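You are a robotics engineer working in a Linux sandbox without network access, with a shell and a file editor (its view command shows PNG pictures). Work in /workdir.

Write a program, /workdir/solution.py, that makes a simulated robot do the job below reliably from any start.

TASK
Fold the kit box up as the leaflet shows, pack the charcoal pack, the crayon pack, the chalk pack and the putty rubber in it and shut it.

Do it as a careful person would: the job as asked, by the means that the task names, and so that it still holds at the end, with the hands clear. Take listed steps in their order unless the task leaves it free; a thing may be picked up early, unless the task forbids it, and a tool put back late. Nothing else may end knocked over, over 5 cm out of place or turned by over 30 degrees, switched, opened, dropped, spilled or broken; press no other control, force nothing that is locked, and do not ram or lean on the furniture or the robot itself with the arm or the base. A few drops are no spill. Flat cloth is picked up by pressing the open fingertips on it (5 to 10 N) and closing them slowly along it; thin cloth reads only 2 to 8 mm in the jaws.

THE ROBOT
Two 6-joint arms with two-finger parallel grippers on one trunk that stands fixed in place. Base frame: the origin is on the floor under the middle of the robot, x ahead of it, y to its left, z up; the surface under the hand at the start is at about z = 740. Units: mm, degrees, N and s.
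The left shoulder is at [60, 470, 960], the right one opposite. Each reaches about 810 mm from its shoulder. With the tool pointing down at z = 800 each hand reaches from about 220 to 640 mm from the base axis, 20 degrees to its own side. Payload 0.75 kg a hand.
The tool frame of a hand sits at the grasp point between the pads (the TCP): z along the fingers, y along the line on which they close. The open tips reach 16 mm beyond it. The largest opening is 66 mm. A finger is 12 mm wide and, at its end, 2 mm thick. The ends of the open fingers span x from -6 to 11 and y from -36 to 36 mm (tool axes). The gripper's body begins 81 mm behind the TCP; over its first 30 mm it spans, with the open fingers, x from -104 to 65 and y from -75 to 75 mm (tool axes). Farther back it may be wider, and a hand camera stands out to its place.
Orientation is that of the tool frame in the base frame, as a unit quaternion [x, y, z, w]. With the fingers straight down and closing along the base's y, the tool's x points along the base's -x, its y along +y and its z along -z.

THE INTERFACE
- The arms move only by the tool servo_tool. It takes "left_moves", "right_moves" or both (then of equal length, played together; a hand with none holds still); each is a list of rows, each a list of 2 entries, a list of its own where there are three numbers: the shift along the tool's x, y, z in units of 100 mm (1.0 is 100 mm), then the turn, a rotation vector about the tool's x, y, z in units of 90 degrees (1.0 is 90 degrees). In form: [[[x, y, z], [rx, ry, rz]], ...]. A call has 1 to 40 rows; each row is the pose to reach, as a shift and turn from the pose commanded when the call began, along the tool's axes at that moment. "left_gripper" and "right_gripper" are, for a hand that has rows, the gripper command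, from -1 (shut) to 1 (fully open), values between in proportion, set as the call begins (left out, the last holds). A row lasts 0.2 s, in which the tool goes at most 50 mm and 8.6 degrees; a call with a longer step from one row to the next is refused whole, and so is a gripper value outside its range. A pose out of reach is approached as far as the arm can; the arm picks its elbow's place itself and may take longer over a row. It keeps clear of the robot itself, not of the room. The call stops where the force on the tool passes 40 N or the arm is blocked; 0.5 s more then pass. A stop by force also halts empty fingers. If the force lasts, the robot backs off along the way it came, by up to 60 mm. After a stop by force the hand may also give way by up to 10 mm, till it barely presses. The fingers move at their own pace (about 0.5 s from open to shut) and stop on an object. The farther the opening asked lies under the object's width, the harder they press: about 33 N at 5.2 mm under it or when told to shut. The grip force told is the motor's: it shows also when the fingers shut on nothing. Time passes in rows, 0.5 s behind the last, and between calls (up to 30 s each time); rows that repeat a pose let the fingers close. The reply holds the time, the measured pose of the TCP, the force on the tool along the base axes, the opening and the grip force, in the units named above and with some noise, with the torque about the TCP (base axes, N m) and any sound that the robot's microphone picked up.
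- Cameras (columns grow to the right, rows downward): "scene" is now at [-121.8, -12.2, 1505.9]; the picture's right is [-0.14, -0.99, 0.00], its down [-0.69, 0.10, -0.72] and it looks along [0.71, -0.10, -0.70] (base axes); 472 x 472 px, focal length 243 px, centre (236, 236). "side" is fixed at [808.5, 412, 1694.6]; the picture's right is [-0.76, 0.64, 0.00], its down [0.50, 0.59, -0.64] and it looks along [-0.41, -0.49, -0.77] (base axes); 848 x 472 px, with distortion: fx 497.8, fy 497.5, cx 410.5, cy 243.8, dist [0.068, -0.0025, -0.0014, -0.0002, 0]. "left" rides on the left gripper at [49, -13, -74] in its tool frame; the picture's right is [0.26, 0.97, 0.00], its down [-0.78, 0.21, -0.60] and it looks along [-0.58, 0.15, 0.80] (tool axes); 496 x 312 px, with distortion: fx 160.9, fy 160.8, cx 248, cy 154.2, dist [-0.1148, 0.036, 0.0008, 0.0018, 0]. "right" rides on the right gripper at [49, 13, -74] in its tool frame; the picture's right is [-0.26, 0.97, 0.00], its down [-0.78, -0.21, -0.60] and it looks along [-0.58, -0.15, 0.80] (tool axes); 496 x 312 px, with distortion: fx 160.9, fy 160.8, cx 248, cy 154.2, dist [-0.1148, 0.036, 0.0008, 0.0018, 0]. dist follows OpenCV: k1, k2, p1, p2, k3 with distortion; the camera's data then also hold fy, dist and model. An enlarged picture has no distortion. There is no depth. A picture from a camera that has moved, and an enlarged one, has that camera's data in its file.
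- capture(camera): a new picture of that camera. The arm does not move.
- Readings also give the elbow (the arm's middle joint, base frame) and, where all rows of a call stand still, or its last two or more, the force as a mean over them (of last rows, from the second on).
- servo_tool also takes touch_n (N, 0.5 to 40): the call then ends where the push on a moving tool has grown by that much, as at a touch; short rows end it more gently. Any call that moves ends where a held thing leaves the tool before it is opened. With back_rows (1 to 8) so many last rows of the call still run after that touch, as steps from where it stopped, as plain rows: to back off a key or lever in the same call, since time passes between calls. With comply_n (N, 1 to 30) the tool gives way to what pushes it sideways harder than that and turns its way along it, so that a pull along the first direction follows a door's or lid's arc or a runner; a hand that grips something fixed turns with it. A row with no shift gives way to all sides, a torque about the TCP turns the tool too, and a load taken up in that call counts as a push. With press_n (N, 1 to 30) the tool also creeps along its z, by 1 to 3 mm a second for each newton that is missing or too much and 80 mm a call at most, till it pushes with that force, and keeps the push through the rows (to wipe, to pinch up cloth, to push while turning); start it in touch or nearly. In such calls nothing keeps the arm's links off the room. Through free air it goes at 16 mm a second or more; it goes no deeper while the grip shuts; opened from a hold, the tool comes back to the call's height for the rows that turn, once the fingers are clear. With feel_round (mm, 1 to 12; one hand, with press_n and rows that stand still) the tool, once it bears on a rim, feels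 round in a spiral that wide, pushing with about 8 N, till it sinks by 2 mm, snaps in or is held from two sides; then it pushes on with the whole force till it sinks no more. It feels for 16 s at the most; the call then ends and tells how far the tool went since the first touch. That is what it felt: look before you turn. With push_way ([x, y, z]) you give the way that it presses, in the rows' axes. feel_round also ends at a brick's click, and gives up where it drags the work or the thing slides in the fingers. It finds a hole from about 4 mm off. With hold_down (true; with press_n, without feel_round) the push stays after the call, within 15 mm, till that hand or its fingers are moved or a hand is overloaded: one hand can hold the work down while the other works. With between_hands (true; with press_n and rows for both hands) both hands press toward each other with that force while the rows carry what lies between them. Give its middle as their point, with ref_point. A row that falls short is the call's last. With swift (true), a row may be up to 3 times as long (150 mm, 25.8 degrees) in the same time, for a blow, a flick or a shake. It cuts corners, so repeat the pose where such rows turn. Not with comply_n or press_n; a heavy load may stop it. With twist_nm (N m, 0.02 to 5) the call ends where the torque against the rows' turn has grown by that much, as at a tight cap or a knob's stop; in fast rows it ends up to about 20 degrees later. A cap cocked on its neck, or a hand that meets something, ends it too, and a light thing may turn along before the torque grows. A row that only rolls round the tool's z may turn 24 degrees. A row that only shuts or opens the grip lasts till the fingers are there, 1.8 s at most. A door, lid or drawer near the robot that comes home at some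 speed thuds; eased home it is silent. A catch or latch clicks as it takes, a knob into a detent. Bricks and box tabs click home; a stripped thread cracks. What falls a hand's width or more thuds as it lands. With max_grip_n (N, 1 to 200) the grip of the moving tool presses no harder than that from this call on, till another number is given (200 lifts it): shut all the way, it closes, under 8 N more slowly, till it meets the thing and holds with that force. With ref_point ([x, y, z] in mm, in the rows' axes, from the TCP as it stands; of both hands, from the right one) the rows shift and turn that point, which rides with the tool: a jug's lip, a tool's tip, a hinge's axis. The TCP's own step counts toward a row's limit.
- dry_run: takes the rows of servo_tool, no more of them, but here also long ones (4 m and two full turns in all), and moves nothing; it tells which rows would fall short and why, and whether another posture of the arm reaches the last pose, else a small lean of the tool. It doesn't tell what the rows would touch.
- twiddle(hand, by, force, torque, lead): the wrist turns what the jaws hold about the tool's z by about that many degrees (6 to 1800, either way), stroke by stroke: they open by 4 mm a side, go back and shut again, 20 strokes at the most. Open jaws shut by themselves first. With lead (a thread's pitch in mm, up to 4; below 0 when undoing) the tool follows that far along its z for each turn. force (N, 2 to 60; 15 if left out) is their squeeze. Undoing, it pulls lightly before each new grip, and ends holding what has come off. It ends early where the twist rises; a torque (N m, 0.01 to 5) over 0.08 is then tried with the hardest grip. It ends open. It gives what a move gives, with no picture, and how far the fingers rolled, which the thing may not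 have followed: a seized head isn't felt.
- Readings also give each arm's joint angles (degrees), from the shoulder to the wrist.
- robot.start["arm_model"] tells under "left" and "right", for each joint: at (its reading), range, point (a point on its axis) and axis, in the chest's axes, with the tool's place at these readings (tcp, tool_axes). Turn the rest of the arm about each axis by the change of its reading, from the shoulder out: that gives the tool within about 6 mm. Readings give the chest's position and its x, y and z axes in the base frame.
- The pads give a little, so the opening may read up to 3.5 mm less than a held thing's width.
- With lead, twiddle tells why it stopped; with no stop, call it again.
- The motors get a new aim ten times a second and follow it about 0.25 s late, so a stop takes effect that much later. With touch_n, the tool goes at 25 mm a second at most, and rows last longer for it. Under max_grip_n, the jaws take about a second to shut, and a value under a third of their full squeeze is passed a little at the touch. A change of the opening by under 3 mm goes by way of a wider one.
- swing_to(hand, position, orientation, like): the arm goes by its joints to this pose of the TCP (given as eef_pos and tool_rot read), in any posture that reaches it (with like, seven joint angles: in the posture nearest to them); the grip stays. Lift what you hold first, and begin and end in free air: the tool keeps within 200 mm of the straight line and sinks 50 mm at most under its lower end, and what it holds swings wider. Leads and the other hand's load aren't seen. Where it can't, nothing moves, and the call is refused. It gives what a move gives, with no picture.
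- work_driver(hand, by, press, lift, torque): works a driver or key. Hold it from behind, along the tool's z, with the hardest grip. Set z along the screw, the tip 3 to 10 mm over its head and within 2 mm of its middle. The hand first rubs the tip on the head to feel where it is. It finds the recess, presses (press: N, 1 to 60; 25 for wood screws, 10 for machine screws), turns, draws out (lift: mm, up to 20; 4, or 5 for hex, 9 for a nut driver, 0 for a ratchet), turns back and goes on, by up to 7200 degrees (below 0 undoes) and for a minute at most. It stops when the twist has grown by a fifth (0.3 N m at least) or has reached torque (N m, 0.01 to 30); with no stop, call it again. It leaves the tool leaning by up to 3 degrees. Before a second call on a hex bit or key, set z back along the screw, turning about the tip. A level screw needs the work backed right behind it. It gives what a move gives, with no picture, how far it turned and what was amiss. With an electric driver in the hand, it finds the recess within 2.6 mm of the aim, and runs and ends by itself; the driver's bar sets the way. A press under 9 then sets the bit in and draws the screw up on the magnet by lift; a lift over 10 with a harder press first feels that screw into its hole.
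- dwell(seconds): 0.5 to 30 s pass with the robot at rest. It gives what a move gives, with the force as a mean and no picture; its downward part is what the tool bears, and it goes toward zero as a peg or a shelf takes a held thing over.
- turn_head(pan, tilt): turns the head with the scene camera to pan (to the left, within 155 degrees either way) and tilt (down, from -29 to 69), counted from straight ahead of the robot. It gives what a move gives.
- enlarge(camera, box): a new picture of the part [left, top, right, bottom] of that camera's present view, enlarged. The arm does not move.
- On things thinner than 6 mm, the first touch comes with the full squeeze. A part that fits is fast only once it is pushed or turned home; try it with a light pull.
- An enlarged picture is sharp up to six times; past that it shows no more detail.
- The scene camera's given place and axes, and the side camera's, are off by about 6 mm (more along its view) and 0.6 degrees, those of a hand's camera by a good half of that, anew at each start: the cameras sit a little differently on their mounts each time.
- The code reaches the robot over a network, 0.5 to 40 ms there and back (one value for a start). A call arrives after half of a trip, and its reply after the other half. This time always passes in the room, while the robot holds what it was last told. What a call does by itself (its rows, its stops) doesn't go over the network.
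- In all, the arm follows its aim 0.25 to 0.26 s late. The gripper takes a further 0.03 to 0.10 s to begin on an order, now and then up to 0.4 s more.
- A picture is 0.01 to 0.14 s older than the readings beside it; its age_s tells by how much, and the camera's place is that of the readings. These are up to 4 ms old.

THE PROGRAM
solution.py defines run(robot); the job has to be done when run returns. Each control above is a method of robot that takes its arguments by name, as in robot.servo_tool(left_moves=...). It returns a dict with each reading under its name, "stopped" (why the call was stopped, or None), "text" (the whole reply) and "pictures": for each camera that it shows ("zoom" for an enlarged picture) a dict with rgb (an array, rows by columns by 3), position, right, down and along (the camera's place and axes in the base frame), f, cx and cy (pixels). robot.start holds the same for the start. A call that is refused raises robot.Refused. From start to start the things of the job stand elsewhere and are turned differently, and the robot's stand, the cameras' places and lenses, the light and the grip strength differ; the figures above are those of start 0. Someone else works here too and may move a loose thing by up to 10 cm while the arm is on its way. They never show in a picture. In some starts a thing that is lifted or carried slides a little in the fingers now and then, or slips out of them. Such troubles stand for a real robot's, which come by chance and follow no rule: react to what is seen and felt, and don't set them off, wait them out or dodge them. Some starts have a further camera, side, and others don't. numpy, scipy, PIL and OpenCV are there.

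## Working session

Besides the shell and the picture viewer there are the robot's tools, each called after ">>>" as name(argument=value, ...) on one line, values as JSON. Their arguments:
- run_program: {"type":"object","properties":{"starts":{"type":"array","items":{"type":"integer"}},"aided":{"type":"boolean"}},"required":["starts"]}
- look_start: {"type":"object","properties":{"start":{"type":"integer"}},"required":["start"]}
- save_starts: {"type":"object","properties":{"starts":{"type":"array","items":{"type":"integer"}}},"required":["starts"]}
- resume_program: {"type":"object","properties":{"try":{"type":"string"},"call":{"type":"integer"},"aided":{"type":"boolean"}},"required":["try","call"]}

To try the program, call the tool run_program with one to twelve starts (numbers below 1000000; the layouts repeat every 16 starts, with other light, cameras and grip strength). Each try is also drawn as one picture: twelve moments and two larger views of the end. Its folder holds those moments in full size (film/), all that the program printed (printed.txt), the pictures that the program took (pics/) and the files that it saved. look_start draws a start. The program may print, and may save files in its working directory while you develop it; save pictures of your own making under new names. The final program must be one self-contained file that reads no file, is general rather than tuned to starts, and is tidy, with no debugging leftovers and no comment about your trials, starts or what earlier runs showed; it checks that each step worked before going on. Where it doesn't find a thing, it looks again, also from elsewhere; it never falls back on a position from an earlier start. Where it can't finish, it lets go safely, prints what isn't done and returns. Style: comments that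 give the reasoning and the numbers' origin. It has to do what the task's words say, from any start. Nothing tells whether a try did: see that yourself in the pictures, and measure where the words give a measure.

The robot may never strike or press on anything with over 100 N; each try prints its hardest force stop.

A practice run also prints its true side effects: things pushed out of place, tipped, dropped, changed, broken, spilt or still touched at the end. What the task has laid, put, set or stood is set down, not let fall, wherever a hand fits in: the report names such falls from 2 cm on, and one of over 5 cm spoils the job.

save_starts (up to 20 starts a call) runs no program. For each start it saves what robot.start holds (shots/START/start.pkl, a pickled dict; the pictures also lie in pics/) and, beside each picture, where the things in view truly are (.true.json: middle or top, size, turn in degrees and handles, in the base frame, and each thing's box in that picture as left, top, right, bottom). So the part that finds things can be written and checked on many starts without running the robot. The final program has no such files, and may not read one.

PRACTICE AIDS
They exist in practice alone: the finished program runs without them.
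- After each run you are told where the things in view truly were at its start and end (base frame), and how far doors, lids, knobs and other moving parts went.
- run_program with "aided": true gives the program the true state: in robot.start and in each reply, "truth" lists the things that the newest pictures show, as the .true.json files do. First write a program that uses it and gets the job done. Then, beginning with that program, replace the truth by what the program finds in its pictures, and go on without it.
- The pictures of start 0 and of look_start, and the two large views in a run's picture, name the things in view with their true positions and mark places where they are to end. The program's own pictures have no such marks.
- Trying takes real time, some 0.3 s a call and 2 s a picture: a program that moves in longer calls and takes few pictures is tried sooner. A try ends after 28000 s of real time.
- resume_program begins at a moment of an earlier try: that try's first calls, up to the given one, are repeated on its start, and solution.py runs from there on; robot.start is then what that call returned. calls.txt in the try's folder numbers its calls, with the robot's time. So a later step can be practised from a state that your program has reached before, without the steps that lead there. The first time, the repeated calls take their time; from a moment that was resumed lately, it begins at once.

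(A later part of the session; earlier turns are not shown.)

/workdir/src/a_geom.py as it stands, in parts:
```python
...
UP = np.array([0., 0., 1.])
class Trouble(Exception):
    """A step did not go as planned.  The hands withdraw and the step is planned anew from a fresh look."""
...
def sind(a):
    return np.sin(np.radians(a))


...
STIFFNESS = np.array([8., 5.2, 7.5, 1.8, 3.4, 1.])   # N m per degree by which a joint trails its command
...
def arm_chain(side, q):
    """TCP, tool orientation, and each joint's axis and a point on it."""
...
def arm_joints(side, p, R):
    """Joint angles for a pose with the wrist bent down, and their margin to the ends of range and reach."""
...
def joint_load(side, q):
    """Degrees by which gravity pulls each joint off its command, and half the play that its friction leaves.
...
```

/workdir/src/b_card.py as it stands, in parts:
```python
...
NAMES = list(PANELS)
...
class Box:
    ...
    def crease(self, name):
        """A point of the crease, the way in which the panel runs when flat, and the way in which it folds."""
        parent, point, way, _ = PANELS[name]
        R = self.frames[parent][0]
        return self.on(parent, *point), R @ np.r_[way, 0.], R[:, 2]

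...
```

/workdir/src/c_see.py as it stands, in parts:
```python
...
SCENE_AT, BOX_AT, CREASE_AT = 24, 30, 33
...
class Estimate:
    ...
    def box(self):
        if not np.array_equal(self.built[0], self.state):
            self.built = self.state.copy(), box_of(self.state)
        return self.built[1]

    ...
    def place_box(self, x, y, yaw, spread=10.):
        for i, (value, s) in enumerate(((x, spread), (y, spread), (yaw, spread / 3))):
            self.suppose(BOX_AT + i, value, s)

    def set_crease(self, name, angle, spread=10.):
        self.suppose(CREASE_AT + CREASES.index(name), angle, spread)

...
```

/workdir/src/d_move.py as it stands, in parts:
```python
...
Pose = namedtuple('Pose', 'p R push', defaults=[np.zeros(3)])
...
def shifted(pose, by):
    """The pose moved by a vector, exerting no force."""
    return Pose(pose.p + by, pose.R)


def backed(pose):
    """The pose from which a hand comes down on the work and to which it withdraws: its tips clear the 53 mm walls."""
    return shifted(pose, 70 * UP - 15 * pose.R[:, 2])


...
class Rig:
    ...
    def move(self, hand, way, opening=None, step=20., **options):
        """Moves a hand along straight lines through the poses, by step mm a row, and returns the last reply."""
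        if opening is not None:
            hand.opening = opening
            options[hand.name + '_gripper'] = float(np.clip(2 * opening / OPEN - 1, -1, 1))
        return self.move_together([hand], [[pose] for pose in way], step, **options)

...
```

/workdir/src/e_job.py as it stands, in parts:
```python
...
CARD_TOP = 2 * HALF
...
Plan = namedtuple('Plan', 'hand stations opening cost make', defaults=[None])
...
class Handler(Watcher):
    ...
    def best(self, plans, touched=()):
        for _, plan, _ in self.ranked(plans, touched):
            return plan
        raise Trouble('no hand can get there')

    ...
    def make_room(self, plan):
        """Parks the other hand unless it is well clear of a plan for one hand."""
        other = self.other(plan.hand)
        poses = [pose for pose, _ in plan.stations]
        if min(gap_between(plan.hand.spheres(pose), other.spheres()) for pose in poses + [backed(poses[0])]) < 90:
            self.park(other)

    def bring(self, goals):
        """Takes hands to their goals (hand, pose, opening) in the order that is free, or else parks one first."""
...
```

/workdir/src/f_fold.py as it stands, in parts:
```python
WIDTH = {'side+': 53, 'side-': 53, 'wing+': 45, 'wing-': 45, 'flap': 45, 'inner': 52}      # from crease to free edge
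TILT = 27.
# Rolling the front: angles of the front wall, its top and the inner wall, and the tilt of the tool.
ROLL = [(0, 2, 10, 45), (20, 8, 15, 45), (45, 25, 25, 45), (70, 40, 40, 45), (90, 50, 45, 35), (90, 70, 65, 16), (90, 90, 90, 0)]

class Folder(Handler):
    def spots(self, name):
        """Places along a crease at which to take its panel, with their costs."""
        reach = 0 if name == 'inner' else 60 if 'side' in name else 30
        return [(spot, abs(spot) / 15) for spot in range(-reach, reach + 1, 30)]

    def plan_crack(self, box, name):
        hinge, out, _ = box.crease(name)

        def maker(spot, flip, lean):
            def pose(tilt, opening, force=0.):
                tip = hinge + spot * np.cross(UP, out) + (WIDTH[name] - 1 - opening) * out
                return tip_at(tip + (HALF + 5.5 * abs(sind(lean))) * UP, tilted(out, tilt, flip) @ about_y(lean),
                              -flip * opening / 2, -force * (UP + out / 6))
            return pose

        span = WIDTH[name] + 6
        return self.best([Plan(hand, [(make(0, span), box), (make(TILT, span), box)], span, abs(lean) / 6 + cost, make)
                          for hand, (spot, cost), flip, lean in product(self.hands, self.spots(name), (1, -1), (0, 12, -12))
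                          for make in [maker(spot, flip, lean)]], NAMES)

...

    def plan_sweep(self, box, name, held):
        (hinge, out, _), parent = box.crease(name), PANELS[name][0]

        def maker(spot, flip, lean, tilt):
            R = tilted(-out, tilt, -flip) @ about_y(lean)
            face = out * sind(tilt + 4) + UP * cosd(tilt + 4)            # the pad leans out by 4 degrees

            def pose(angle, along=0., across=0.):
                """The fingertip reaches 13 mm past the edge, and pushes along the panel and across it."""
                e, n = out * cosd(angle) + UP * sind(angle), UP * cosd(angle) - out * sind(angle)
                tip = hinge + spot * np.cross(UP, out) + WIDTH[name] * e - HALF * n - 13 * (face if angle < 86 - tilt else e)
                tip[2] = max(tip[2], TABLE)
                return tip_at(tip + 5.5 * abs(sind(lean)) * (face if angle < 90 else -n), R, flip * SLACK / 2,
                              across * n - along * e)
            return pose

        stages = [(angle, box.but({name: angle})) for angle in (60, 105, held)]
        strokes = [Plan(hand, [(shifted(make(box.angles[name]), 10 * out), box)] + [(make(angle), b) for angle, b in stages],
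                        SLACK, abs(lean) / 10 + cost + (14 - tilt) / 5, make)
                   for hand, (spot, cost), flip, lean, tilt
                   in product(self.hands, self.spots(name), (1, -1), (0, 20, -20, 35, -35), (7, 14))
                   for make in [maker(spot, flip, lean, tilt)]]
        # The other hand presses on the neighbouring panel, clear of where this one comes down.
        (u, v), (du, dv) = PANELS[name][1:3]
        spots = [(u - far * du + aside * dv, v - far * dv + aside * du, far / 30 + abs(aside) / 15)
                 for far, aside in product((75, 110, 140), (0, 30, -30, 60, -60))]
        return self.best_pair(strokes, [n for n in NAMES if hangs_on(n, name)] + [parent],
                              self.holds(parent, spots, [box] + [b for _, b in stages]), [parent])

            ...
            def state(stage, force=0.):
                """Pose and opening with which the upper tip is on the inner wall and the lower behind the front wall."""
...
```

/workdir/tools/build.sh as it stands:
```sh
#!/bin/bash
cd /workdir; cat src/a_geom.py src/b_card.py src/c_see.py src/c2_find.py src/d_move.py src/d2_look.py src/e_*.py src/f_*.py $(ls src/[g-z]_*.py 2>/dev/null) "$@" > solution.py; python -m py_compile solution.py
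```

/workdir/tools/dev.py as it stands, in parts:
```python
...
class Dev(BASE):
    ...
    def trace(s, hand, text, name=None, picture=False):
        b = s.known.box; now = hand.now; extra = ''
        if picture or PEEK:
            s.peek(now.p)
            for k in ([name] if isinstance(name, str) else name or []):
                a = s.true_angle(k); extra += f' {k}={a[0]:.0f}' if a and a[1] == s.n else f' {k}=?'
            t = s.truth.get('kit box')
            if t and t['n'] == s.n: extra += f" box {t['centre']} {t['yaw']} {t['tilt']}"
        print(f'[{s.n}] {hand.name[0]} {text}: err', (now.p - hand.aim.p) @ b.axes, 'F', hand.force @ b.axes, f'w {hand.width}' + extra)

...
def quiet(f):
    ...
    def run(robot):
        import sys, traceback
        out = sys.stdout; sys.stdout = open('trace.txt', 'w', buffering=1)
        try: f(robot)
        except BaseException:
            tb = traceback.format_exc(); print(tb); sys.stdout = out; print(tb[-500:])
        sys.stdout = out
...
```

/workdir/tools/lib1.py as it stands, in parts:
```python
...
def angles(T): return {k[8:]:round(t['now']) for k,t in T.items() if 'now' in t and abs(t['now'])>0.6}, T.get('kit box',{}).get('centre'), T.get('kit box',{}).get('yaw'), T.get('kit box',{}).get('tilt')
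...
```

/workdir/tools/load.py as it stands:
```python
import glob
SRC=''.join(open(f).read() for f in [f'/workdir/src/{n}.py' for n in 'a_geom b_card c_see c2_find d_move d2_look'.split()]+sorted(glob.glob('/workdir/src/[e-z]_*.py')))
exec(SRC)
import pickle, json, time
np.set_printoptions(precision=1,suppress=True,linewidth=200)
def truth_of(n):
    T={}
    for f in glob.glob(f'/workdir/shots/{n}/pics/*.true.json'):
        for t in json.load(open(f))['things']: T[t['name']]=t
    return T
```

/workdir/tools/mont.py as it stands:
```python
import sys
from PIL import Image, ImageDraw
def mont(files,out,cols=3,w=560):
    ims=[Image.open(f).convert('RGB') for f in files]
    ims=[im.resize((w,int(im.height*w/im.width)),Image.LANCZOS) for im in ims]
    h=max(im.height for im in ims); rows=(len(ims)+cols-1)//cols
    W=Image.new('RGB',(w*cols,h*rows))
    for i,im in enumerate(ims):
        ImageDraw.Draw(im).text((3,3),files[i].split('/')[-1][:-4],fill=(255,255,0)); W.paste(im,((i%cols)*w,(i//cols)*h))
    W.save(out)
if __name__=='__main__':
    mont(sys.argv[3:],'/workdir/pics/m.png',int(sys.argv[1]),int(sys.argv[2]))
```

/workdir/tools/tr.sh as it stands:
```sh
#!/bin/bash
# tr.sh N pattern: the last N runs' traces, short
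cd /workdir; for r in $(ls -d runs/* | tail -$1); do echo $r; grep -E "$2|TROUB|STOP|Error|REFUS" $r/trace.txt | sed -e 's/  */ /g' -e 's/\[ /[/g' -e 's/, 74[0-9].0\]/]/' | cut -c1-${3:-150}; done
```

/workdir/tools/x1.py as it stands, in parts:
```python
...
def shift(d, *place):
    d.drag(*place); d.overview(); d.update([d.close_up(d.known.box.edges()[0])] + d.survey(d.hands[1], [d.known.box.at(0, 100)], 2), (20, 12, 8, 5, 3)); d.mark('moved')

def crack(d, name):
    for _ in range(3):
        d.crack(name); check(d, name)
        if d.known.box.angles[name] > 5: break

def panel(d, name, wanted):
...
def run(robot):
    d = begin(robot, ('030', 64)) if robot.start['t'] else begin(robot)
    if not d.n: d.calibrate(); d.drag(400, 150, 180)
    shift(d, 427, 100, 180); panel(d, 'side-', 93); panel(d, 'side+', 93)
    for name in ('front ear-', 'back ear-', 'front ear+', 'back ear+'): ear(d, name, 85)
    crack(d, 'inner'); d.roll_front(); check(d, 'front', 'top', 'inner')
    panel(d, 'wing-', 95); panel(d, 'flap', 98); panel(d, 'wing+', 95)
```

```bash
cd /workdir; ls runs/041_start4/pics | head -30 | tr '\n' ' '; ls old; ls runs/040*; cat tools/x3.py tools/x2.py; tools/tr.sh 4 "closed|tilt|lift" 170 | head -60
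```

```text
091_right.json 091_right.png 101_scene.json 101_scene.png 102_zoom.json 102_zoom.png 104_right.json 104_right.png 106_right.json 106_right.png 115_zoom.json 115_zoom.png 118_zoom.json 118_zoom.png 119_left.json 119_left.png 120_right.json 120_right.png 128_zoom.json 128_zoom.png 131_zoom.json 131_zoom.png 132_left.json 132_left.png 133_right.json 133_right.png 143_zoom.json 143_zoom.png 146_zoom.json 146_zoom.png e_job_ratchet.py
e_job_single.py
calls.txt
film
film.png
log.pkl
look0080.pkl
look0098.pkl
look0120.pkl
look0144.pkl
look0166.pkl
marks.pkl
pics
printed.txt
solution.py
trace.txt
def run(robot):
    d = begin(robot); L = d.hands[0]
    for heading in (90, 0, 180):
        R = about_z(heading) @ about_y(180)
        d.travel(L, tip_at(np.array([330, 120, 900.]), R), OPEN); d.anchor(L)
        for z in (745, 720):
            rows = [tip_at(np.array([x, 120, z]), R) for x in range(330, 170, -10)]
            p, S, _ = L.sent
            r = robot.dry_run(left_moves=[[((c.p - p) @ S / 100).tolist(), (turn_of(S.T @ c.R) / 90).tolist()] for c in rows])
            print(heading, z, [l[:600] for l in r['text'].split('\n') if not l.startswith(('t:', 'left_', 'right_', 'chest', 'head', 'stops so'))])
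def check(d, name, hand):
    d.sync_truth(name)
    d.update([d.picture(hand.name)], (20, 12, 8, 5, 3))
    d.mark(name)

@quiet
def run(robot):
    d = begin(robot, ('037_start36', 61))
    S = [(s, abs(s) / 15) for s in (0, -30, 30, -60, 60)]
    for name, w, d.G in (('side-', 53, 4), ('side-', 53, 13), ('wing-', 45, 13), ('wing+', 45, 13), ('side+', 53, 20), ('flap', 45, 20)):
        print('G tilted', d.G)
        try: check(d, name, d.crack(name, w, S if 'side' in name else S[:1] if name == 'inner' else S[:3]))
        except Trouble as e: print('TROUBLE', name, e)
runs/038_start36
[68] l closed: err [-0.3 -1.9 0.3] F [-16.7 8.4 12.2] w 56.7 side-=2 box [406.0, 134.0] -178.0 0
[72] l tilted: err [3.8 -2.3 -1.7] F [-2.5 3.4 13.7] w 47.8 side-=0 box [405.0, 134.0] -178.0 0
[77] update True box [402.1 135.5] -177.4 true [403.0, 134.0] -177.0 tilt 0
STOP 78 stopped in row 4 (left hand): the arm was blocked (hand on the other arm); the commanded pose is now the measured one
TROUBLE side+ stopped in row 4 (left hand): the arm was blocked (hand on the other arm); the commanded pose is now the measured one
[86] l closed: err [-0.3 -2.9 0.6] F [8.3 -11.1 24.1] w 52.6 inner=1 box [403.0, 134.0] -177.0 0
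[90] l tilted: err [-0.8 -3.6 1.4] F [8.2 -13.1 25.2] w 51.8 inner=28 box [403.0, 133.0] -178.0 0
[95] update False box [402.1 135.5] -177.4 true [403.0, 130.0] -178.0 tilt 0 | inner 10/10
[99] update True box [400.8 132. ] -177.3 true [403.0, 130.0] -178.0 tilt 0
[106] r closed: err [1.9 -4.5 0.4] F [-18.1 -10.4 7.3] w 41.5 wing-=-0 box [400.0, 131.0] -178.0 0
[110] r tilted: err [4.6 -3.1 -0.9] F [-7.9 -5. 7.8] w 39.8 wing-=1 box [397.0, 130.0] -179.0 0
[115] update True box [393.5 132. ] -179.3 true [395.0, 131.0] -180.0 tilt 0
[122] r closed: err [4.8 -1.9 0.4] F [10.3 6.9 15.8] w 43.0 wing+=-2 box [396.0, 131.0] -180.0 0
[126] r tilted: err [2.6 -1.5 -0.1] F [11.8 8.3 14.5] w 40.2 wing+=0 box [398.0, 132.0] -179.0 0
[131] update False box [393.5 132. ] -179.3 true [402.0, 135.0] -179.0 tilt 0
[135] update True box [399.5 137.1] -178.2 true [402.0, 135.0] -179.0 tilt 0
[142] r closed: err [0.3 -1.1 0.6] F [6.3 9.6 16.9] w 42.0 flap=-0 box [402.0, 137.0] -179.0 0
[146] r tilted: err [0.6 -1. -0.3] F [6.5 12.2 13.8] w 39.9 flap=0 box [402.0, 141.0] -179.0 0
[151] update True box [401.5 147.9] -178.3 true [403.0, 146.0] -178.0 tilt 0 | flap -2/0
runs/039_start36
[69] l closed: err [-0.2 -2. 0.3] F [-16.2 9.6 11.9] w 54.5 side-=2 box [404.0, 134.0] -178.0 0
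[73] l tilted 10: err [0.2 -2.6 0. ] F [-14.4 7.7 12.4] w 54.2 side-=13 box [404.0, 134.0] -177.0 0
[75] l tilted 16: err [2.3 -2.1 -1. ] F [-8.6 5.7 12.8] w 48.4 side-=0 box [404.0, 134.0] -177.0 0
[77] l tilted 22: err [2.6 -2.2 -1.4] F [-6.2 4.4 14.3] w 48.4 side-=0 box [404.0, 134.0] -177.0 0
[79] l tilted 28: err [2.7 -2. -1.8] F [-4.8 4.3 12.9] w 47.9 side-=0 box [404.0, 134.0] -177.0 0
[84] update True box [400.5 135.1] -177.1 true [401.0, 133.0] -177.0 tilt 0
[91] l closed: err [-0.6 -0.6 -0.3] F [7.5 -8.8 20.3] w 59.8 side+=2 box [404.0, 133.0] -177.0 0
[95] l tilted 10: err [-0.5 -0.4 -0.2] F [8.5 -8.4 21.5] w 59.2 side+=15 box [404.0, 133.0] -177.0 0
[97] l tilted 16: err [-0.5 -0.4 -0. ] F [9.6 -8.3 21.9] w 58.6 side+=22 box [404.0, 133.0] -177.0 0
[99] l tilted 22: err [-0.5 0.1 0. ] F [9.4 -8.1 21.3] w 57.1 side+=28 box [404.0, 133.0] -177.0 0
[101] l tilted 28: err [-0.8 0.2 0.2] F [10. -8.2 20.9] w 56.3 side+=35 box [404.0, 133.0] -177.0 0
[106] update True box [400.7 133.4] -176.8 true [405.0, 133.0] -177.0 tilt 0 | side+ 14/14
[113] l closed: err [-1.2 -2.5 0.3] F [8.1 -11.4 23.2] w 54.1 inner=1 box [405.0, 132.0] -177.0 0
[117] l tilted 10: err [-1.4 -2.5 0.3] F [5.7 -10.6 21.8] w 53.9 inner=9 box [405.0, 132.0] -177.0 0
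[119] l tilted 16: err [-1.2 -2.4 0.2] F [6.7 -10.3 22.6] w 53.7 inner=12 box [405.0, 132.0] -177.0 0
[121] l tilted 22: err [-1.2 -1.9 0.4] F [7.8 -11.8 23.1] w 53.3 inner=15 box [405.0, 132.0] -177.0 0
[123] l tilted 28: err [-1.4 -1.6 0.4] F [7.1 -11.7 22.2] w 53.1 inner=22 box [405.0, 132.0] -177.0 0
[128] update False box [400.7 133.4] -176.8 true [405.0, 130.0] -177.0 tilt 0 | side+ 14/14 | inner 6/6
[132] update True box [402.9 130.7] -177.2 true [405.0, 130.0] -177.0 tilt 0 | side+ 15/14
[139] r closed: err [0.9 0.7 -1.1] F [-17.1 -9.4 11.4] w 48.8 wing-=1 box [404.0, 130.0] -178.0 0
[143] r tilted 10: err [4.2 0.6 -1.8] F [-6.6 -5.2 14.3] w 42.4 wing-=0 box [403.0, 130.0] -178.0 0
[145] r tilted 16: err [4.5 0.6 -2.3] F [-6.8 -5.1 14.1] w 41.2 wing-=0 box [403.0, 130.0] -178.0 0
[147] r tilted 22: err [4.6 0.8 -2.5] F [-5.4 -2.9 11.2] w 40.8 wing-=0 box [403.0, 130.0] -178.0 0
[149] r tilted 28: err [5. 0.8 -2.9] F [-6.4 -5.5 12.4] w 40.5 wing-=0 box [403.0, 130.0] -178.0 0
[154] update True box [400.2 130.9] -178.0 true [402.0, 130.0] -178.0 tilt 0 | side+ 15/14
[162] r closed: err [2.6 0.8 -1. ] F [12. 7.6 21.1] w 50.3 wing+=1 box [402.0, 130.0] -178.0 0
[166] r tilted 10: err [2.5 0.9 -0.5] F [12. 8.8 21.1] w 49.8 wing+=15 box [403.0, 130.0] -178.0 0
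[168] r tilted 16: err [-1.9 0.7 -1.9] F [6.6 4.9 17.1] w 40.7 wing+=3 box [403.0, 131.0] -178.0 0
[170] r tilted 22: err [-1.8 1. -2.2] F [6.7 6.2 17.9] w 40.4 wing+=3 box [403.0, 131.0] -178.0 0
[172] r tilted 28: err [-1.9 0.6 -2.5] F [6.7 5.2 18.1] w 40.3 wing+=3 box [403.0, 131.0] -178.0 0
[177] update True box [401.9 131.8] -178.2 true [404.0, 131.0] -178.0 tilt 0 | side+ 15/14 | inner 7/6 | wing+ 2/3
[184] r closed: err [0.2 2.4 -1. ] F [8.4 11.1 20.3] w 46.2 flap=2 box [404.0, 130.0] -178.0 0
[188] r tilted 10: err [0. 2.6 -1.3] F [8.7 11.5 20.1] w 45.7 flap=14 box [404.0, 131.0] -178.0 0
[190] r tilted 16: err [0.1 2.4 -1.2] F [9.1 11.7 19.9] w 45.8 flap=20 box [404.0, 131.0] -178.0 0
[192] r tilted 22: err [0.1 2.3 -1.2] F [8.8 11.4 21.8] w 45.3 flap=26 box [404.0, 131.0] -178.0 0
[194] r tilted 28: err [-0.2 2. -1.5] F [8.7 11.4 20.6] w 45.0 flap=33 box [404.0, 131.0] -178.0 0
[199] update True box [402.6 134.4] -177.9 true [404.0, 132.0] -178.0 tilt 0 | inner 7/6 | wing+ 2/3 | flap 13/13
runs/040_start36
G tilted 4
```

```bash
cd /workdir; tools/tr.sh 2 "closed|tilt|lift|G " 130 | head -32; awk '/def crack/,/return hand/' runs/040_start36/solution.py | head -60; python tools/mont.py 2 600 runs/041_start4/pics/115_zoom.png runs/041_start4/pics/118_zoom.png runs/041_start4/pics/119_left.png
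```

```text
runs/040_start36
G tilted 4
[69] l closed: err [-0.2 -1.9 0.2] F [-16.4 10.2 11.7] w 55.9 side-=1 box [405.0, 134.0] -178.0 0
[73] l tilted 10: err [4.8 -2.1 -1.1] F [-7.6 4.2 15.1] w 44.8 side-=0 box [404.0, 134.0] -178.0 0
[80] update True box [399.9 135. ] -177.3 true [401.0, 134.0] -178.0 tilt 0
G tilted 13
[87] l closed: err [-0.7 -1.6 0.2] F [-15. 10.1 12.1] w 50.1 side-=1 box [396.0, 133.0] -177.0 0
[91] l tilted 10: err [0.1 -2. -0.2] F [-13.3 7.4 10.9] w 50.1 side-=12 box [395.0, 133.0] -177.0 0
[98] update True box [390.4 132.8] -176.5 true [391.0, 132.0] -177.0 tilt 0
G tilted 13
[105] r closed: err [1.3 0.9 -1.1] F [-17.6 -7.9 10.3] w 44.7 wing-=2 box [390.0, 133.0] -177.0 0
[109] r tilted 10: err [1.9 1.2 -1.5] F [-15.8 -7.5 11.1] w 44.2 wing-=13 box [389.0, 133.0] -177.0 0
[113] r tilted 16: err [2. 1.1 -1.7] F [-14.1 -7.3 10.9] w 44.1 wing-=19 box [389.0, 133.0] -177.0 0
[115] r tilted 22: err [3.9 1.2 -3.4] F [-8.2 -6. 11.3] w 36.3 wing-=2 box [389.0, 133.0] -178.0 0
[120] update True box [385.3 134.7] -178.1 true [386.0, 134.0] -178.0 tilt 0 | wing- 1/3
G tilted 13
[127] r closed: err [0.7 1.2 -0.8] F [9.3 7.8 19.6] w 51.5 wing+=2 box [387.0, 134.0] -178.0 0
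[131] r tilted 10: err [0.6 0.9 -0.5] F [11. 9.1 20.2] w 50.7 wing+=16 box [387.0, 134.0] -178.0 0
[135] r tilted 16: err [0.4 1. -0.5] F [9.8 8.8 22. ] w 50.4 wing+=23 box [387.0, 134.0] -178.0 0
[137] r tilted 22: err [1.5 0.6 -0.8] F [12.3 8. 21. ] w 45.3 wing+=28 box [389.0, 134.0] -178.0 0
[139] r tilted 28: err [2.7 0.1 -1.6] F [13.1 7.2 19.9] w 42.2 wing+=32 box [390.0, 135.0] -178.0 0
[144] update False box [385.3 134.7] -178.1 true [393.0, 136.0] -178.0 tilt 0 | wing+ 13/13 | wing- 1/3
G tilted 20
TROUBLE side+ a pose was not reached
G tilted 20
[155] r closed: err [-0.6 2.8 -1.1] F [6.2 10.4 18.8] w 42.5 flap=2 box [393.0, 135.0] -178.0 0
[159] r tilted 10: err [-0.5 2.8 -1.3] F [6.4 11.7 20.5] w 42.2 flap=13 box [393.0, 135.0] -178.0 0
[166] update True box [389.6 142.1] -178.0 true [395.0, 141.0] -178.0 tilt 0 | wing+ 14/13 | wing- 1/3
runs/041_start4
[78] update True box [426.8 105. ] -180.5 true [428.0, 104.0] 179.0 tilt 0
[83] l closed: err [4. -2.1 -0.3] F [-8.6 2.4 15.3] w 41.1
[85] l tilted: err [5.7 -2.2 -2.6] F [-3.9 2.1 13.7] w 38.5 side-=0 box [419.0, 103.0] 180.0 0
    def crack(self, name, width, spots):
        """Gives a flat panel a first bend, after which its edge stays high enough for a fingertip to get under it.

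        One fingertip holds the neighbouring panel down just beyond the crease, the other is closed on the cut edge
        and takes it up by friction as the tool tilts.  The squeeze stays within the gripper, where the friction of
        the arm's joints cannot take it away.
        """
        box = self.known.box
        hinge, out, _ = box.crease(name)
        inset = 8.
        span = width + inset

        def maker(spot, flip, lean):
            def pose(tilt, opening, force=0.):
                R = tool_frame(out * sind(tilt) - UP * cosd(tilt), flip * (out * cosd(tilt) + UP * sind(tilt))) @ about_y(lean)
                tip = hinge + spot * np.cross(UP, out) - inset * out + (HALF + 5.5 * abs(sind(lean))) * UP
                return tip_at(tip, R, -flip * opening / 2, -force * (UP + out / 4))
            return pose

        plan = self.best([Plan(hand, [(make(0, span), box), (make(TILT, span), box)], span, abs(lean) / 6 + cost, make)
                          for hand, (spot, cost), flip, lean in product(self.hands, spots, (1, -1), (0, 12, -12, 24, -24))
                          for make in [maker(spot, flip, lean)]], NAMES)
        hand, pose = plan.hand, plan.make
        if min(gap_between(hand.spheres(each), self.other(hand).spheres()) for each, _ in plan.stations) < 90:
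            self.park(self.other(hand))
        level = -np.degrees(np.arcsin(CARD_TOP / span))              # one tip on the card, the other on the table
        # The outer tip first runs along the table against the edge, which puts the inner one right whatever the error.
        seat = shifted(pose(level - 2, span), 2 * span * sind(1) * UP)
        self.bring([(hand, backed(shifted(seat, 7 * out)), span)])
        self.move(hand, [shifted(seat, 7 * out + 7 * UP), shifted(seat, 7 * out)], step=14)
        self.move(hand, [Pose(seat.p + 7 * out, seat.R, -2 * UP), Pose(seat.p, seat.R, -2 * UP - 3 * out)], step=4)
        self.trace(hand, 'seated', name, True)
        self.move(hand, [pose(level - .5, span, 4), pose(level - .5, span, 24)])
        # As the tool tilts, the load passes to the inner tip; the slow start lets the outer one bite low on the edge.
        self.move(hand, [pose(tilt, span - 2, 24) for tilt in np.linspace(level - .5, level + 1.5, 10)], span - 16, max_grip_n=self.G)
        self.trace(hand, 'closed', name, True)
        self.move(hand, [pose(tilt, span - 2, 24) for tilt in np.linspace(level + 1.5, level + 6, 10)])
        self.trace(hand, 'begun', name, True)
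        for first in (4, 10, 16, 22):
            self.move(hand, [pose(tilt, span - 3, 24) for tilt in np.linspace(first, first + 6, 8)])
            self.trace(hand, 'tilted %d' % (first + 6), name, True)
            if first == 4: self.zoom(hand, pose(first + 6, hand.width).p + hand.aim.R @ [0, 0, 16] + hand.width / 2 * out)
            if hand.width < width - 2: break
        self.wait(2.5)
        self.move(hand, [shifted(hand.aim, 0), shifted(hand.aim, 12 * UP)], span, max_grip_n=200)
        self.move(hand, [backed(hand.aim)])
        self.trace(hand, 'rest', name, True)
        self.known.set_crease(name, 12, 8)
        self.known.place_box(*self.known.state[BOX_AT:CREASE_AT], 6)
        return hand
```

View /workdir/pics/m.png

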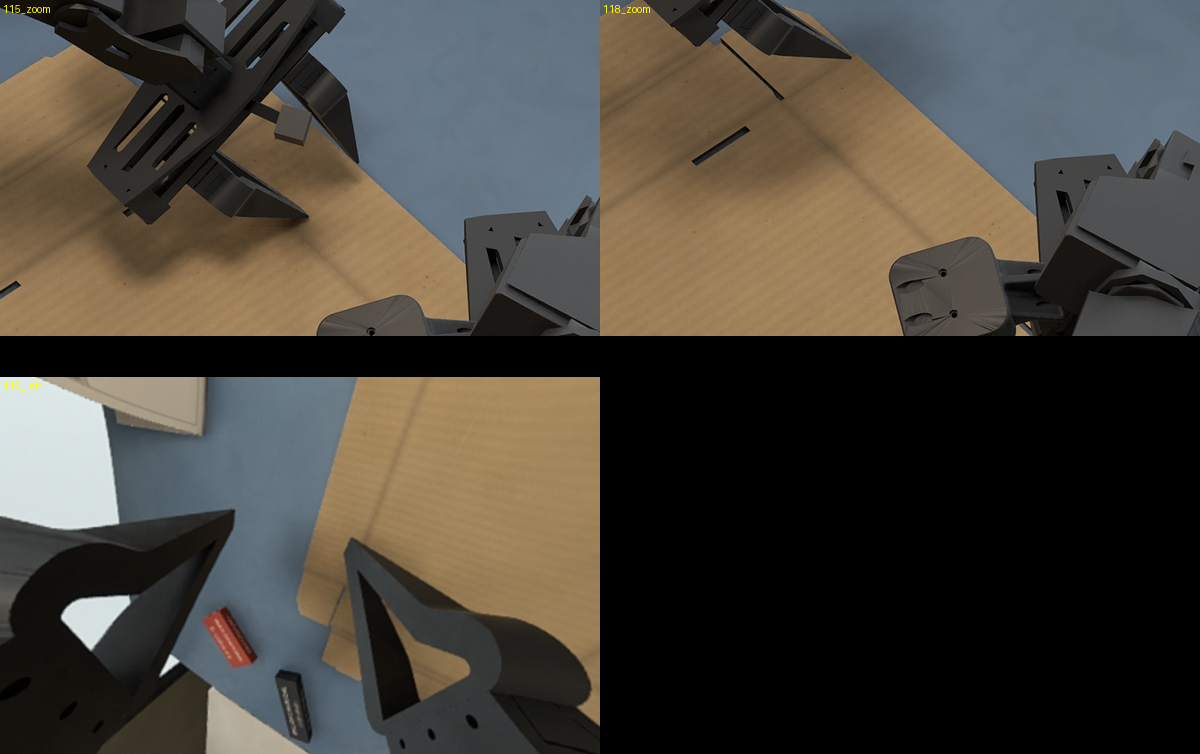

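```bash
cd /workdir; cat > /tmp/t.py <<'E'
exec(open('/workdir/tools/load.py').read())
for run,ns,side in (('041_start4',range(80,88),1),('039_start36',(89,90,91,93,95),1)):
  L=pickle.load(open(f'/workdir/runs/{run}/log.pkl','rb'))
  for n,s,read,sent,F,M,push in L:
    if n in ns and s==side:
        qc,m=arm_joints(s,sent[0],sent[1]); sag,fr=joint_load(s,read)
        p,R,ax,at=arm_chain(s,read)
        tq=-(np.sum(ax*np.cross(p-at,F),1)/1000+ax@np.array(M))
        want=np.sum(ax*np.cross(p-at,push),1)/1000
        print(n,'q',read[1:3],'m%.0f'%m,'K*dq',((qc+sag-read)*STIFFNESS)[:5],'read',tq[:5],'want',want[:5],'fr',(fr*STIFFNESS)[1:3])
E
python /tmp/t.py
```

```text
80 q [65.9 38.7] m3 K*dq [ 1.3  5.9  6.5  0.5 -3.3] read [ 0.4  0.7 -2.6  0.3 -3.5] want [0. 0. 0. 0. 0.] fr [6.7 3.1]
81 q [63.6 43.3] m5 K*dq [ 3.1 -5.1  7.2  0.4 -1.5] read [1.6 2.6 4.9 0.2 3.8] want [1.  1.7 1.3 0.2 0.5] fr [6.6 3.1]
82 q [61.7 47.4] m6 K*dq [ 2.5 10.6  5.9 -0.3  1.8] read [ 1.   8.7  6.5 -0.1  2.6] want [ 1.3 14.9  8.2 -0.4  1. ] fr [6.6 3.1]
83 q [61.1 48.6] m7 K*dq [ 3.   8.8  9.6 -1.1 -3.6] read [ 1.6 10.1  6.4 -0.4  1.2] want [ 1.3 14.8  8.2 -0.4  1. ] fr [6.6 3.1]
84 q [44.7 84.8] m12 K*dq [ 1.4  9.9  6.4 -0.5 -0.5] read [0.4 8.3 5.6 0.2 1.5] want [ 1.3 14.6  9.   0.6  2.6] fr [6.2 3.1]
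86 q [43.5 84.7] m13 K*dq [ 1.2 -6.4 -1.2 -0.5  1. ] read [ 0.3 -2.4 -0.8 -0.   0. ] want [0. 0. 0. 0. 0.] fr [6.2 3.1]
87 q [33.7 83.9] m23 K*dq [ 1.8 -6.9  0.3 -0.6 -0.3] read [-0.2 -2.7 -1.9 -0.1 -0.4] want [0. 0. 0. 0. 0.] fr [6.2 3.1]
89 q [ 31.9 107.7] m28 K*dq [-2.3 13.8  1.1  0.1  0.3] read [-1.   7.5  1.4  0.1 -1.3] want [-2.2  9.3  3.7 -0.4 -0.3] fr [5.1 3.1]
90 q [ 32.2 106.8] m30 K*dq [-4.5 14.   0.4  1.   0.3] read [-0.8  6.5 -0.3  0.1 -1.8] want [-2.2  9.3  3.7 -0.5 -0.4] fr [5.1 3.1]
```

```bash
cd /workdir; python - <<'E'
s=open('src/f_fold.py').read()
a=s.index("        span = WIDTH[name] + 6"); b=s.index("    def plan_sweep")
s=s[:a]+'''        span = WIDTH[name] + 10
        return self.best([Plan(hand, [(shifted(make(0, span), 7 * out), box), (make(TILT, span), box)], span,
                               abs(lean) / 6 + cost, make)
                          for hand, (spot, cost), flip, lean in product(self.hands, self.spots(name), (1, -1), (0, 12, -12))
                          for make in [maker(spot, flip, lean)]], NAMES)

    def crack(self, name):
        """Gives a flat panel a first bend, after which its edge stays high enough for a fingertip to get under it.

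        One fingertip is pressed into the crease, the other is closed on the cut edge and takes it up by friction as
        the tool tilts.  The squeeze stays within the gripper, where the friction of the arm's joints cannot take it
        away.  The edge slips at about 1.5 degrees for each newton, so 20 N carry it to the 30 degrees that it needs.
        """
        plan = self.plan_crack(self.known.box, name)
        hand, pose, span, out = plan.hand, plan.make, plan.opening, self.known.box.crease(name)[1]
        level = -np.degrees(np.arcsin(CARD_TOP / span))              # one tip on the card, the other on the table
        seat = shifted(pose(level - 2, span), span * sind(2) * UP)
        self.make_room(plan)
        self.bring([(hand, backed(shifted(seat, 7 * out)), span)])
        # The outer tip first runs along the table against the edge, which puts the inner one right whatever the error.
        self.move(hand, [shifted(seat, 7 * out + 7 * UP), shifted(seat, 7 * out)], step=14)
        self.move(hand, [Pose(seat.p + 7 * out, seat.R, -2 * UP), Pose(seat.p, seat.R, -2 * UP - 3 * out)], step=4)
        self.move(hand, [pose(level - 1, span, 4), pose(level - 1, span, PRESS)])
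        # The load passes to the inner tip while the fingers close slowly, so that the outer one bites low on the edge.
        tight = WIDTH[name] - 2
        self.move(hand, [pose(tilt, span - 2, PRESS) for tilt in np.linspace(level - .7, level + 2, 6)], tight - 12, max_grip_n=4)
        self.trace(hand, 'closed', name, True)
        self.move(hand, [pose(level + 2 + 6 * k, hand.width + (tight - hand.width) * min(1, 2 * k), PRESS)
                         for k in np.linspace(0, 1, 9)], max_grip_n=14)
        self.trace(hand, 'begun', name, True)
        self.move(hand, [pose(tilt, tight, PRESS) for tilt in np.linspace(level + 8, 16, 8)], max_grip_n=20)
        self.trace(hand, 'half', name, True)
        self.move(hand, [pose(tilt, tight, PRESS) for tilt in np.r_[17:TILT:1.4, [TILT] * 8]])
        self.trace(hand, 'tilted', name, True)
        slipped = hand.width < tight - 7
        self.move(hand, [shifted(hand.aim, 0), shifted(hand.aim, 12 * UP)], span, max_grip_n=200)
        self.move(hand, [backed(hand.aim)])
        self.known.set_crease(name, 2 if slipped else 11, 4)
        self.known.place_box(*self.known.state[BOX_AT:CREASE_AT], 5)
        return hand

'''+s[b:]
s=s.replace("TILT = 27.\n","TILT = 27.\nPRESS = 27.\n")
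open('src/f_fold.py','w').write(s)
s=open('tools/x1.py').read()
s=s.replace("('030', 64)","('041', 78)").replace("shift(d, 427, 100, 180); ","")
s=s.replace("""        if d.known.box.angles[name] > 5: break
""","""        if d.known.box.angles[name] > 4: return
    raise Trouble('no crack')
""")
open('tools/x1.py','w').write(s)
s=open('tools/dev.py').read()
s=s.replace("print(tb[-500:])","print(tb[-100:])")
open('tools/dev.py','w').write(s)
E
tools/build.sh tools/dev.py tools/x1.py
```

```text
(no output)
```

>>> resume_program(try="041_start4", call=78, aided=true)

```text
start 4: the program ran to its end; ended at 253 s after 51 calls; force stops 0; side effects: none; picture: runs/042_start4/film.png
truly, at the start (base frame, mm): kit box middle [412.0, 35.0, 741.0], turned -165.0 degrees; charcoal pack middle [512.0, 430.0, 749.0], turned -65.0 degrees; kit box inside top [413.0, 33.0, 743.0], turned -165.0 degrees; crayon pack middle [650.0, 365.0, 748.0], turned 138.0 degrees; chalk pack middle [631.0, -557.0, 750.0], turned 45.0 degrees; putty rubber middle [500.0, -499.0, 749.0], turned 42.0 degrees; kit box front wall middle [378.0, 158.0, 741.0], turned to -0.0 degrees (shut 90.0, open 0.0); kit box wall top middle [370.0, 187.0, 741.0], turned to -0.0 degrees (shut 90.0, open 0.0); kit box right lid wing middle [371.0, -241.0, 741.0], turned to 0.0 degrees (shut 90.0, open 0.0); kit box right back ear middle [328.0, -121.0, 741.0], turned to 0.0 degrees (shut 90.0, open 0.0); kit box inner wall middle [362.0, 215.0, 741.0], turned to 0.0 degrees (shut 90.0, open 0.0); kit box lid middle [479.0, -207.0, 741.0], turned to 0.0 degrees (shut 90.0, open 0.0); kit box left front ear middle [497.0, 190.0, 741.0], turned to -0.0 degrees (shut 90.0, open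 0.0); kit box back wall middle [447.0, -89.0, 741.0], turned to -0.0 degrees (shut 90.0, open 0.0); kit box right front ear middle [260.0, 125.0, 741.0], turned to -0.0 degrees (shut 90.0, open 0.0); kit box left side middle [531.0, 68.0, 741.0], turned to 0.0 degrees (shut 90.0, open 0.0)
truly, at the end (base frame, mm): kit box middle [412.0, 99.0, 741.0], turned -179.0 degrees; charcoal pack middle [512.0, 430.0, 749.0], turned -65.0 degrees; kit box inside top [412.0, 97.0, 743.0], turned -179.0 degrees; crayon pack middle [650.0, 365.0, 748.0], turned 138.0 degrees; chalk pack middle [631.0, -557.0, 750.0], turned 45.0 degrees; putty rubber middle [500.0, -499.0, 749.0], turned 42.0 degrees; kit box lid middle [418.0, -152.0, 742.0], turned to -0.0 degrees (shut 90.0, open 0.0); kit box back wall middle [415.0, -29.0, 742.0], turned to 0.0 degrees (shut 90.0, open 0.0); kit box left lid wing middle [531.0, -153.0, 742.0], turned to 0.2 degrees (shut 90.0, open 0.0); kit box left side middle [536.0, 102.0, 742.0], turned to 0.2 degrees (shut 90.0, open 0.0); kit box left back ear middle [538.0, -26.0, 742.0], turned to 0.5 degrees (shut 90.0, open 0.0); kit box left front ear middle [532.0, 229.0, 742.0], turned to 0.1 degrees (shut 90.0, open 0.0); kit box right lid wing middle [305.0, -159.0, 742.0], turned to 0.2 degrees (shut 90.0, open 0.0); kit box front wall middle [409.0, 227.0, 742.0], turned to 0.1 degrees (shut 90.0, open 0.0); kit box lid flap middle [421.0, -271.0, 742.0], turned to 0.2 degrees (shut 90.0, open 0.0); kit box right back ear middle [292.0, -31.0, 742.0], turned to 0.3 degrees (shut 90.0, open 0.0)
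truly, parts that move: kit box front wall turns from 90 (shut) to 0 (open) degrees: -0 at the start, -0 to 0.3 on the way, 0.1 at the end; kit box wall top turns from 90 (shut) to 0 (open) degrees: -0 at the start, -0 to 0.7 on the way, 0.4 at the end; kit box right lid wing turns from 90 (shut) to 0 (open) degrees: 0 at the start, 0 to 0.2 on the way, 0.2 at the end; kit box right back ear turns from 90 (shut) to 0 (open) degrees: 0 at the start, 0 to 0.3 on the way, 0.3 at the end; kit box inner wall turns from 90 (shut) to 0 (open) degrees: 0 at the start, 0 to 0 on the way, -0 at the end; kit box lid turns from 90 (shut) to 0 (open) degrees: 0 at the start, -0.1 to 0.1 on the way, -0 at the end; kit box left front ear turns from 90 (shut) to 0 (open) degrees: -0 at the start, -0 to 0.1 on the way, 0.1 at the end; kit box back wall turns from 90 (shut) to 0 (open) degrees: -0 at the start, -0.1 to 0.1 on the way, 0 at the end
 File "solution.py", line 1387, in crack
    raise Trouble('no crack')
<run_path>.Trouble: no crack
```

```bash
cd /workdir; tools/tr.sh 1 "^\[|TEXT" 190
```

```text
runs/042_start4
[84] l closed: err [0.5 -1.6 -0.2] F [-15.7 7.4 12.8] w 60.9 side-=1 box [428.0, 103.0] 180.0 0
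[86] l begun: err [5.4 -1.8 -0.1] F [-7.6 0.7 18.2] w 60.7 side-=7 box [428.0, 103.0] 180.0 0
[88] l half: err [7.3 -0.8 -2.2] F [-0.6 0.2 19.1] w 39.1 side-=1 box [429.0, 102.0] 179.0 0
[90] l tilted: err [7.4 -0.6 -2.8] F [-1.1 1.8 17.1] w 37.9 side-=1 box [429.0, 102.0] 179.0 0
[95] update True box [423.5 103.3] -179.8 true [425.0, 101.0] -180.0 tilt 0
[101] l closed: err [-0. -2. 0.] F [-15.5 8.2 12.7] w 60.0 side-=2 box [424.0, 101.0] -180.0 0
[103] l begun: err [5. -1.9 -0.1] F [-7.1 3. 17.9] w 59.9 side-=8 box [424.0, 101.0] -180.0 0
[105] l half: err [6.5 -1.8 -1.8] F [-2.6 1.9 17.6] w 38.8 side-=0 box [423.0, 100.0] -180.0 0
[107] l tilted: err [6.8 -1.8 -2.8] F [-0.9 0.1 15.6] w 38.1 side-=0 box [423.0, 100.0] -180.0 0
[112] update True box [416.8 102.1] -179.0 true [418.0, 100.0] -179.0 tilt 0
[118] l closed: err [0.2 -2.6 0.6] F [-15.3 9.1 13. ] w 58.6 side-=2 box [417.0, 100.0] -179.0 0
[120] l begun: err [4.9 -2.4 0.1] F [-7.3 4.1 18.4] w 57.9 side-=7 box [417.0, 100.0] -179.0 0
[122] l half: err [6.6 -1.9 -1.9] F [-2.2 1.7 17.5] w 39.0 side-=0 box [417.0, 100.0] -179.0 0
[124] l tilted: err [6.9 -1.9 -2.5] F [-0.1 1.1 18.6] w 38.0 side-=0 box [417.0, 99.0] -179.0 0
[129] update True box [411. 100.3] -178.5 true [412.0, 99.0] -179.0 tilt 0
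```

```bash
cd /workdir; ls runs/042_start4/pics | tr '\n' ' ' | sed 's/[0-9]*_[a-z]*.json//g'; grep -n "max_grip\|grasp_force" runs/042_start4/calls.txt | head -3; ls runs/042_start4; python - <<'E'
import pickle
d=pickle.load(open('/workdir/runs/042_start4/marks.pkl','rb'))
print(list(d))
E
```

```text
 108_right.png  115_zoom.png  117_zoom.png  120_zoom.png  122_zoom.png  125_zoom.png  126_left.png  127_right.png  134_zoom.png  136_zoom.png  138_zoom.png  141_zoom.png  144_zoom.png  145_left.png  146_right.png  153_zoom.png  155_zoom.png  157_zoom.png  159_zoom.png  163_zoom.png  164_left.png  165_right.png calls.txt
film
film.png
log.pkl
look0095.pkl
look0112.pkl
look0129.pkl
marks.pkl
pics
printed.txt
solution.py
trace.txt
[34, 41, 50, 64, 78, 95, 112, 129]
```

```bash
cd /workdir; python - <<'E'
s=open('src/f_fold.py').read()
s=s.replace("np.linspace(level - .7, level + 2, 6)], tight - 12, max_grip_n=4)","np.linspace(level - .7, level + 2, 6)], tight - 7, max_grip_n=4)")
s=s.replace("for k in np.linspace(0, 1, 9)], max_grip_n=14)","for k in np.linspace(0, 1, 9)], tight - 11, max_grip_n=14)")
s=s.replace("np.linspace(level + 8, 16, 8)], max_grip_n=20)","np.linspace(level + 8, 16, 8)], tight - 15, max_grip_n=20)")
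open('src/f_fold.py','w').write(s)
s=open('tools/dev.py').read()
s=s.replace("f'w {hand.width}' + extra","f'w {hand.width} g {s.grasp[hand.name]}' + extra")
open('tools/dev.py','w').write(s)
E
tools/build.sh tools/dev.py tools/x1.py
```

```text
(no output)
```

>>> resume_program(try="041_start4", call=78, aided=true)

```text
start 4: the program ran to its end; ended at 255 s after 51 calls; force stops 0; side effects: none; picture: runs/043_start4/film.png
truly, at the start (base frame, mm): kit box middle [412.0, 35.0, 741.0], turned -165.0 degrees; charcoal pack middle [512.0, 430.0, 749.0], turned -65.0 degrees; kit box inside top [413.0, 33.0, 743.0], turned -165.0 degrees; crayon pack middle [650.0, 365.0, 748.0], turned 138.0 degrees; chalk pack middle [631.0, -557.0, 750.0], turned 45.0 degrees; putty rubber middle [500.0, -499.0, 749.0], turned 42.0 degrees; kit box front wall middle [378.0, 158.0, 741.0], turned to -0.0 degrees (shut 90.0, open 0.0); kit box wall top middle [370.0, 187.0, 741.0], turned to -0.0 degrees (shut 90.0, open 0.0); kit box right lid wing middle [371.0, -241.0, 741.0], turned to 0.0 degrees (shut 90.0, open 0.0); kit box right back ear middle [328.0, -121.0, 741.0], turned to 0.0 degrees (shut 90.0, open 0.0); kit box inner wall middle [362.0, 215.0, 741.0], turned to 0.0 degrees (shut 90.0, open 0.0); kit box lid middle [479.0, -207.0, 741.0], turned to 0.0 degrees (shut 90.0, open 0.0); kit box left front ear middle [497.0, 190.0, 741.0], turned to -0.0 degrees (shut 90.0, open 0.0); kit box back wall middle [447.0, -89.0, 741.0], turned to -0.0 degrees (shut 90.0, open 0.0); kit box right front ear middle [260.0, 125.0, 741.0], turned to -0.0 degrees (shut 90.0, open 0.0); kit box left side middle [531.0, 68.0, 741.0], turned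 to 0.0 degrees (shut 90.0, open 0.0)
truly, at the end (base frame, mm): kit box middle [417.0, 98.0, 741.0], turned -179.0 degrees; charcoal pack middle [512.0, 430.0, 749.0], turned -65.0 degrees; kit box inside top [417.0, 96.0, 743.0], turned -179.0 degrees; crayon pack middle [650.0, 365.0, 748.0], turned 138.0 degrees; chalk pack middle [631.0, -557.0, 750.0], turned 45.0 degrees; putty rubber middle [500.0, -499.0, 749.0], turned 42.0 degrees; kit box lid middle [422.0, -153.0, 741.0], turned to -0.0 degrees (shut 90.0, open 0.0); kit box back wall middle [420.0, -30.0, 741.0], turned to 0.0 degrees (shut 90.0, open 0.0); kit box left lid wing middle [535.0, -155.0, 742.0], turned to 0.3 degrees (shut 90.0, open 0.0); kit box left side middle [540.0, 100.0, 742.0], turned to 0.7 degrees (shut 90.0, open 0.0); kit box left back ear middle [543.0, -27.0, 742.0], turned to 0.5 degrees (shut 90.0, open 0.0); kit box left front ear middle [538.0, 228.0, 742.0], turned to 0.2 degrees (shut 90.0, open 0.0); kit box front wall middle [415.0, 226.0, 742.0], turned to 0.0 degrees (shut 90.0, open 0.0); kit box right lid wing middle [309.0, -159.0, 742.0], turned to 0.2 degrees (shut 90.0, open 0.0); kit box lid flap middle [424.0, -272.0, 742.0], turned to 0.2 degrees (shut 90.0, open 0.0); kit box right back ear middle [297.0, -32.0, 742.0], turned to 0.3 degrees (shut 90.0, open 0.0)
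truly, parts that move: kit box front wall turns from 90 (shut) to 0 (open) degrees: -0 at the start, -0 to 0.2 on the way, 0 at the end; kit box wall top turns from 90 (shut) to 0 (open) degrees: -0 at the start, -0 to 0.6 on the way, 0.4 at the end; kit box right lid wing turns from 90 (shut) to 0 (open) degrees: 0 at the start, 0 to 0.2 on the way, 0.2 at the end; kit box right back ear turns from 90 (shut) to 0 (open) degrees: 0 at the start, 0 to 0.3 on the way, 0.3 at the end; kit box inner wall turns from 90 (shut) to 0 (open) degrees: 0 at the start, 0 to 0 on the way, -0 at the end; kit box lid turns from 90 (shut) to 0 (open) degrees: 0 at the start, -0.1 to 0.1 on the way, -0 at the end; kit box left front ear turns from 90 (shut) to 0 (open) degrees: -0 at the start, -0 to 0.3 on the way, 0.2 at the end; kit box back wall turns from 90 (shut) to 0 (open) degrees: -0 at the start, -0.1 to 0.1 on the way, 0 at the end
 File "solution.py", line 1387, in crack
    raise Trouble('no crack')
<run_path>.Trouble: no crack
```

```bash
cd /workdir; tools/tr.sh 1 "^\[|TEXT" 190
```

```text
runs/043_start4
[84] l closed: err [0.3 -2.1 -0. ] F [-13.2 6.7 13.4] w 60.2 g None side-=2 box [428.0, 103.0] 179.0 0
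[86] l begun: err [2.8 -1.9 0.2] F [-6.6 1.4 13.5] w 54.5 g None side-=8 box [428.0, 103.0] 179.0 0
[88] l half: err [5.7 -1.3 -2.1] F [-5.2 2.8 16.2] w 35.3 g None side-=0 box [429.0, 103.0] 179.0 0
[90] l tilted: err [5.7 -1.1 -3.6] F [-4. 3.3 14.7] w 34.8 g None side-=0 box [429.0, 103.0] 179.0 0
[95] update True box [420.5 104.3] -179.9 true [422.0, 102.0] 180.0 tilt 0
[101] l closed: err [-0.4 -2. -0.1] F [-15.9 7.8 13.8] w 59.8 g None side-=1 box [422.0, 102.0] -180.0 0
[103] l begun: err [4.5 -2. -0.1] F [-7.4 3.4 17.9] w 59.3 g None side-=7 box [422.0, 102.0] -180.0 0
[105] l half: err [6.5 -0.8 -2.1] F [-5.1 3.9 15.8] w 35.4 g None side-=1 box [424.0, 101.0] 180.0 0
[107] l tilted: err [6.6 -0.8 -3.2] F [-1.7 2.1 15.5] w 34.8 g None side-=1 box [424.0, 101.0] 180.0 0
[112] update True box [416.8 102.3] -179.1 true [418.0, 100.0] -179.0 tilt 0
[118] l closed: err [-0. -2.9 0.6] F [-15.4 7. 13.7] w 59.1 g None side-=2 box [417.0, 100.0] -179.0 0
[120] l begun: err [4.9 -2.9 0.2] F [-6.1 2.4 19.4] w 58.9 g None side-=8 box [417.0, 100.0] -179.0 0
[122] l half: err [7.6 -0.8 -1.6] F [-2.8 2.1 18.4] w 35.6 g None side-=1 box [421.0, 98.0] -179.0 0
[124] l tilted: err [7.9 -0.9 -2.9] F [-2.1 2.2 16.3] w 34.8 g None side-=1 box [422.0, 98.0] -179.0 0
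[129] update True box [415.7 99.5] -178.7 true [417.0, 98.0] -179.0 tilt 0
```

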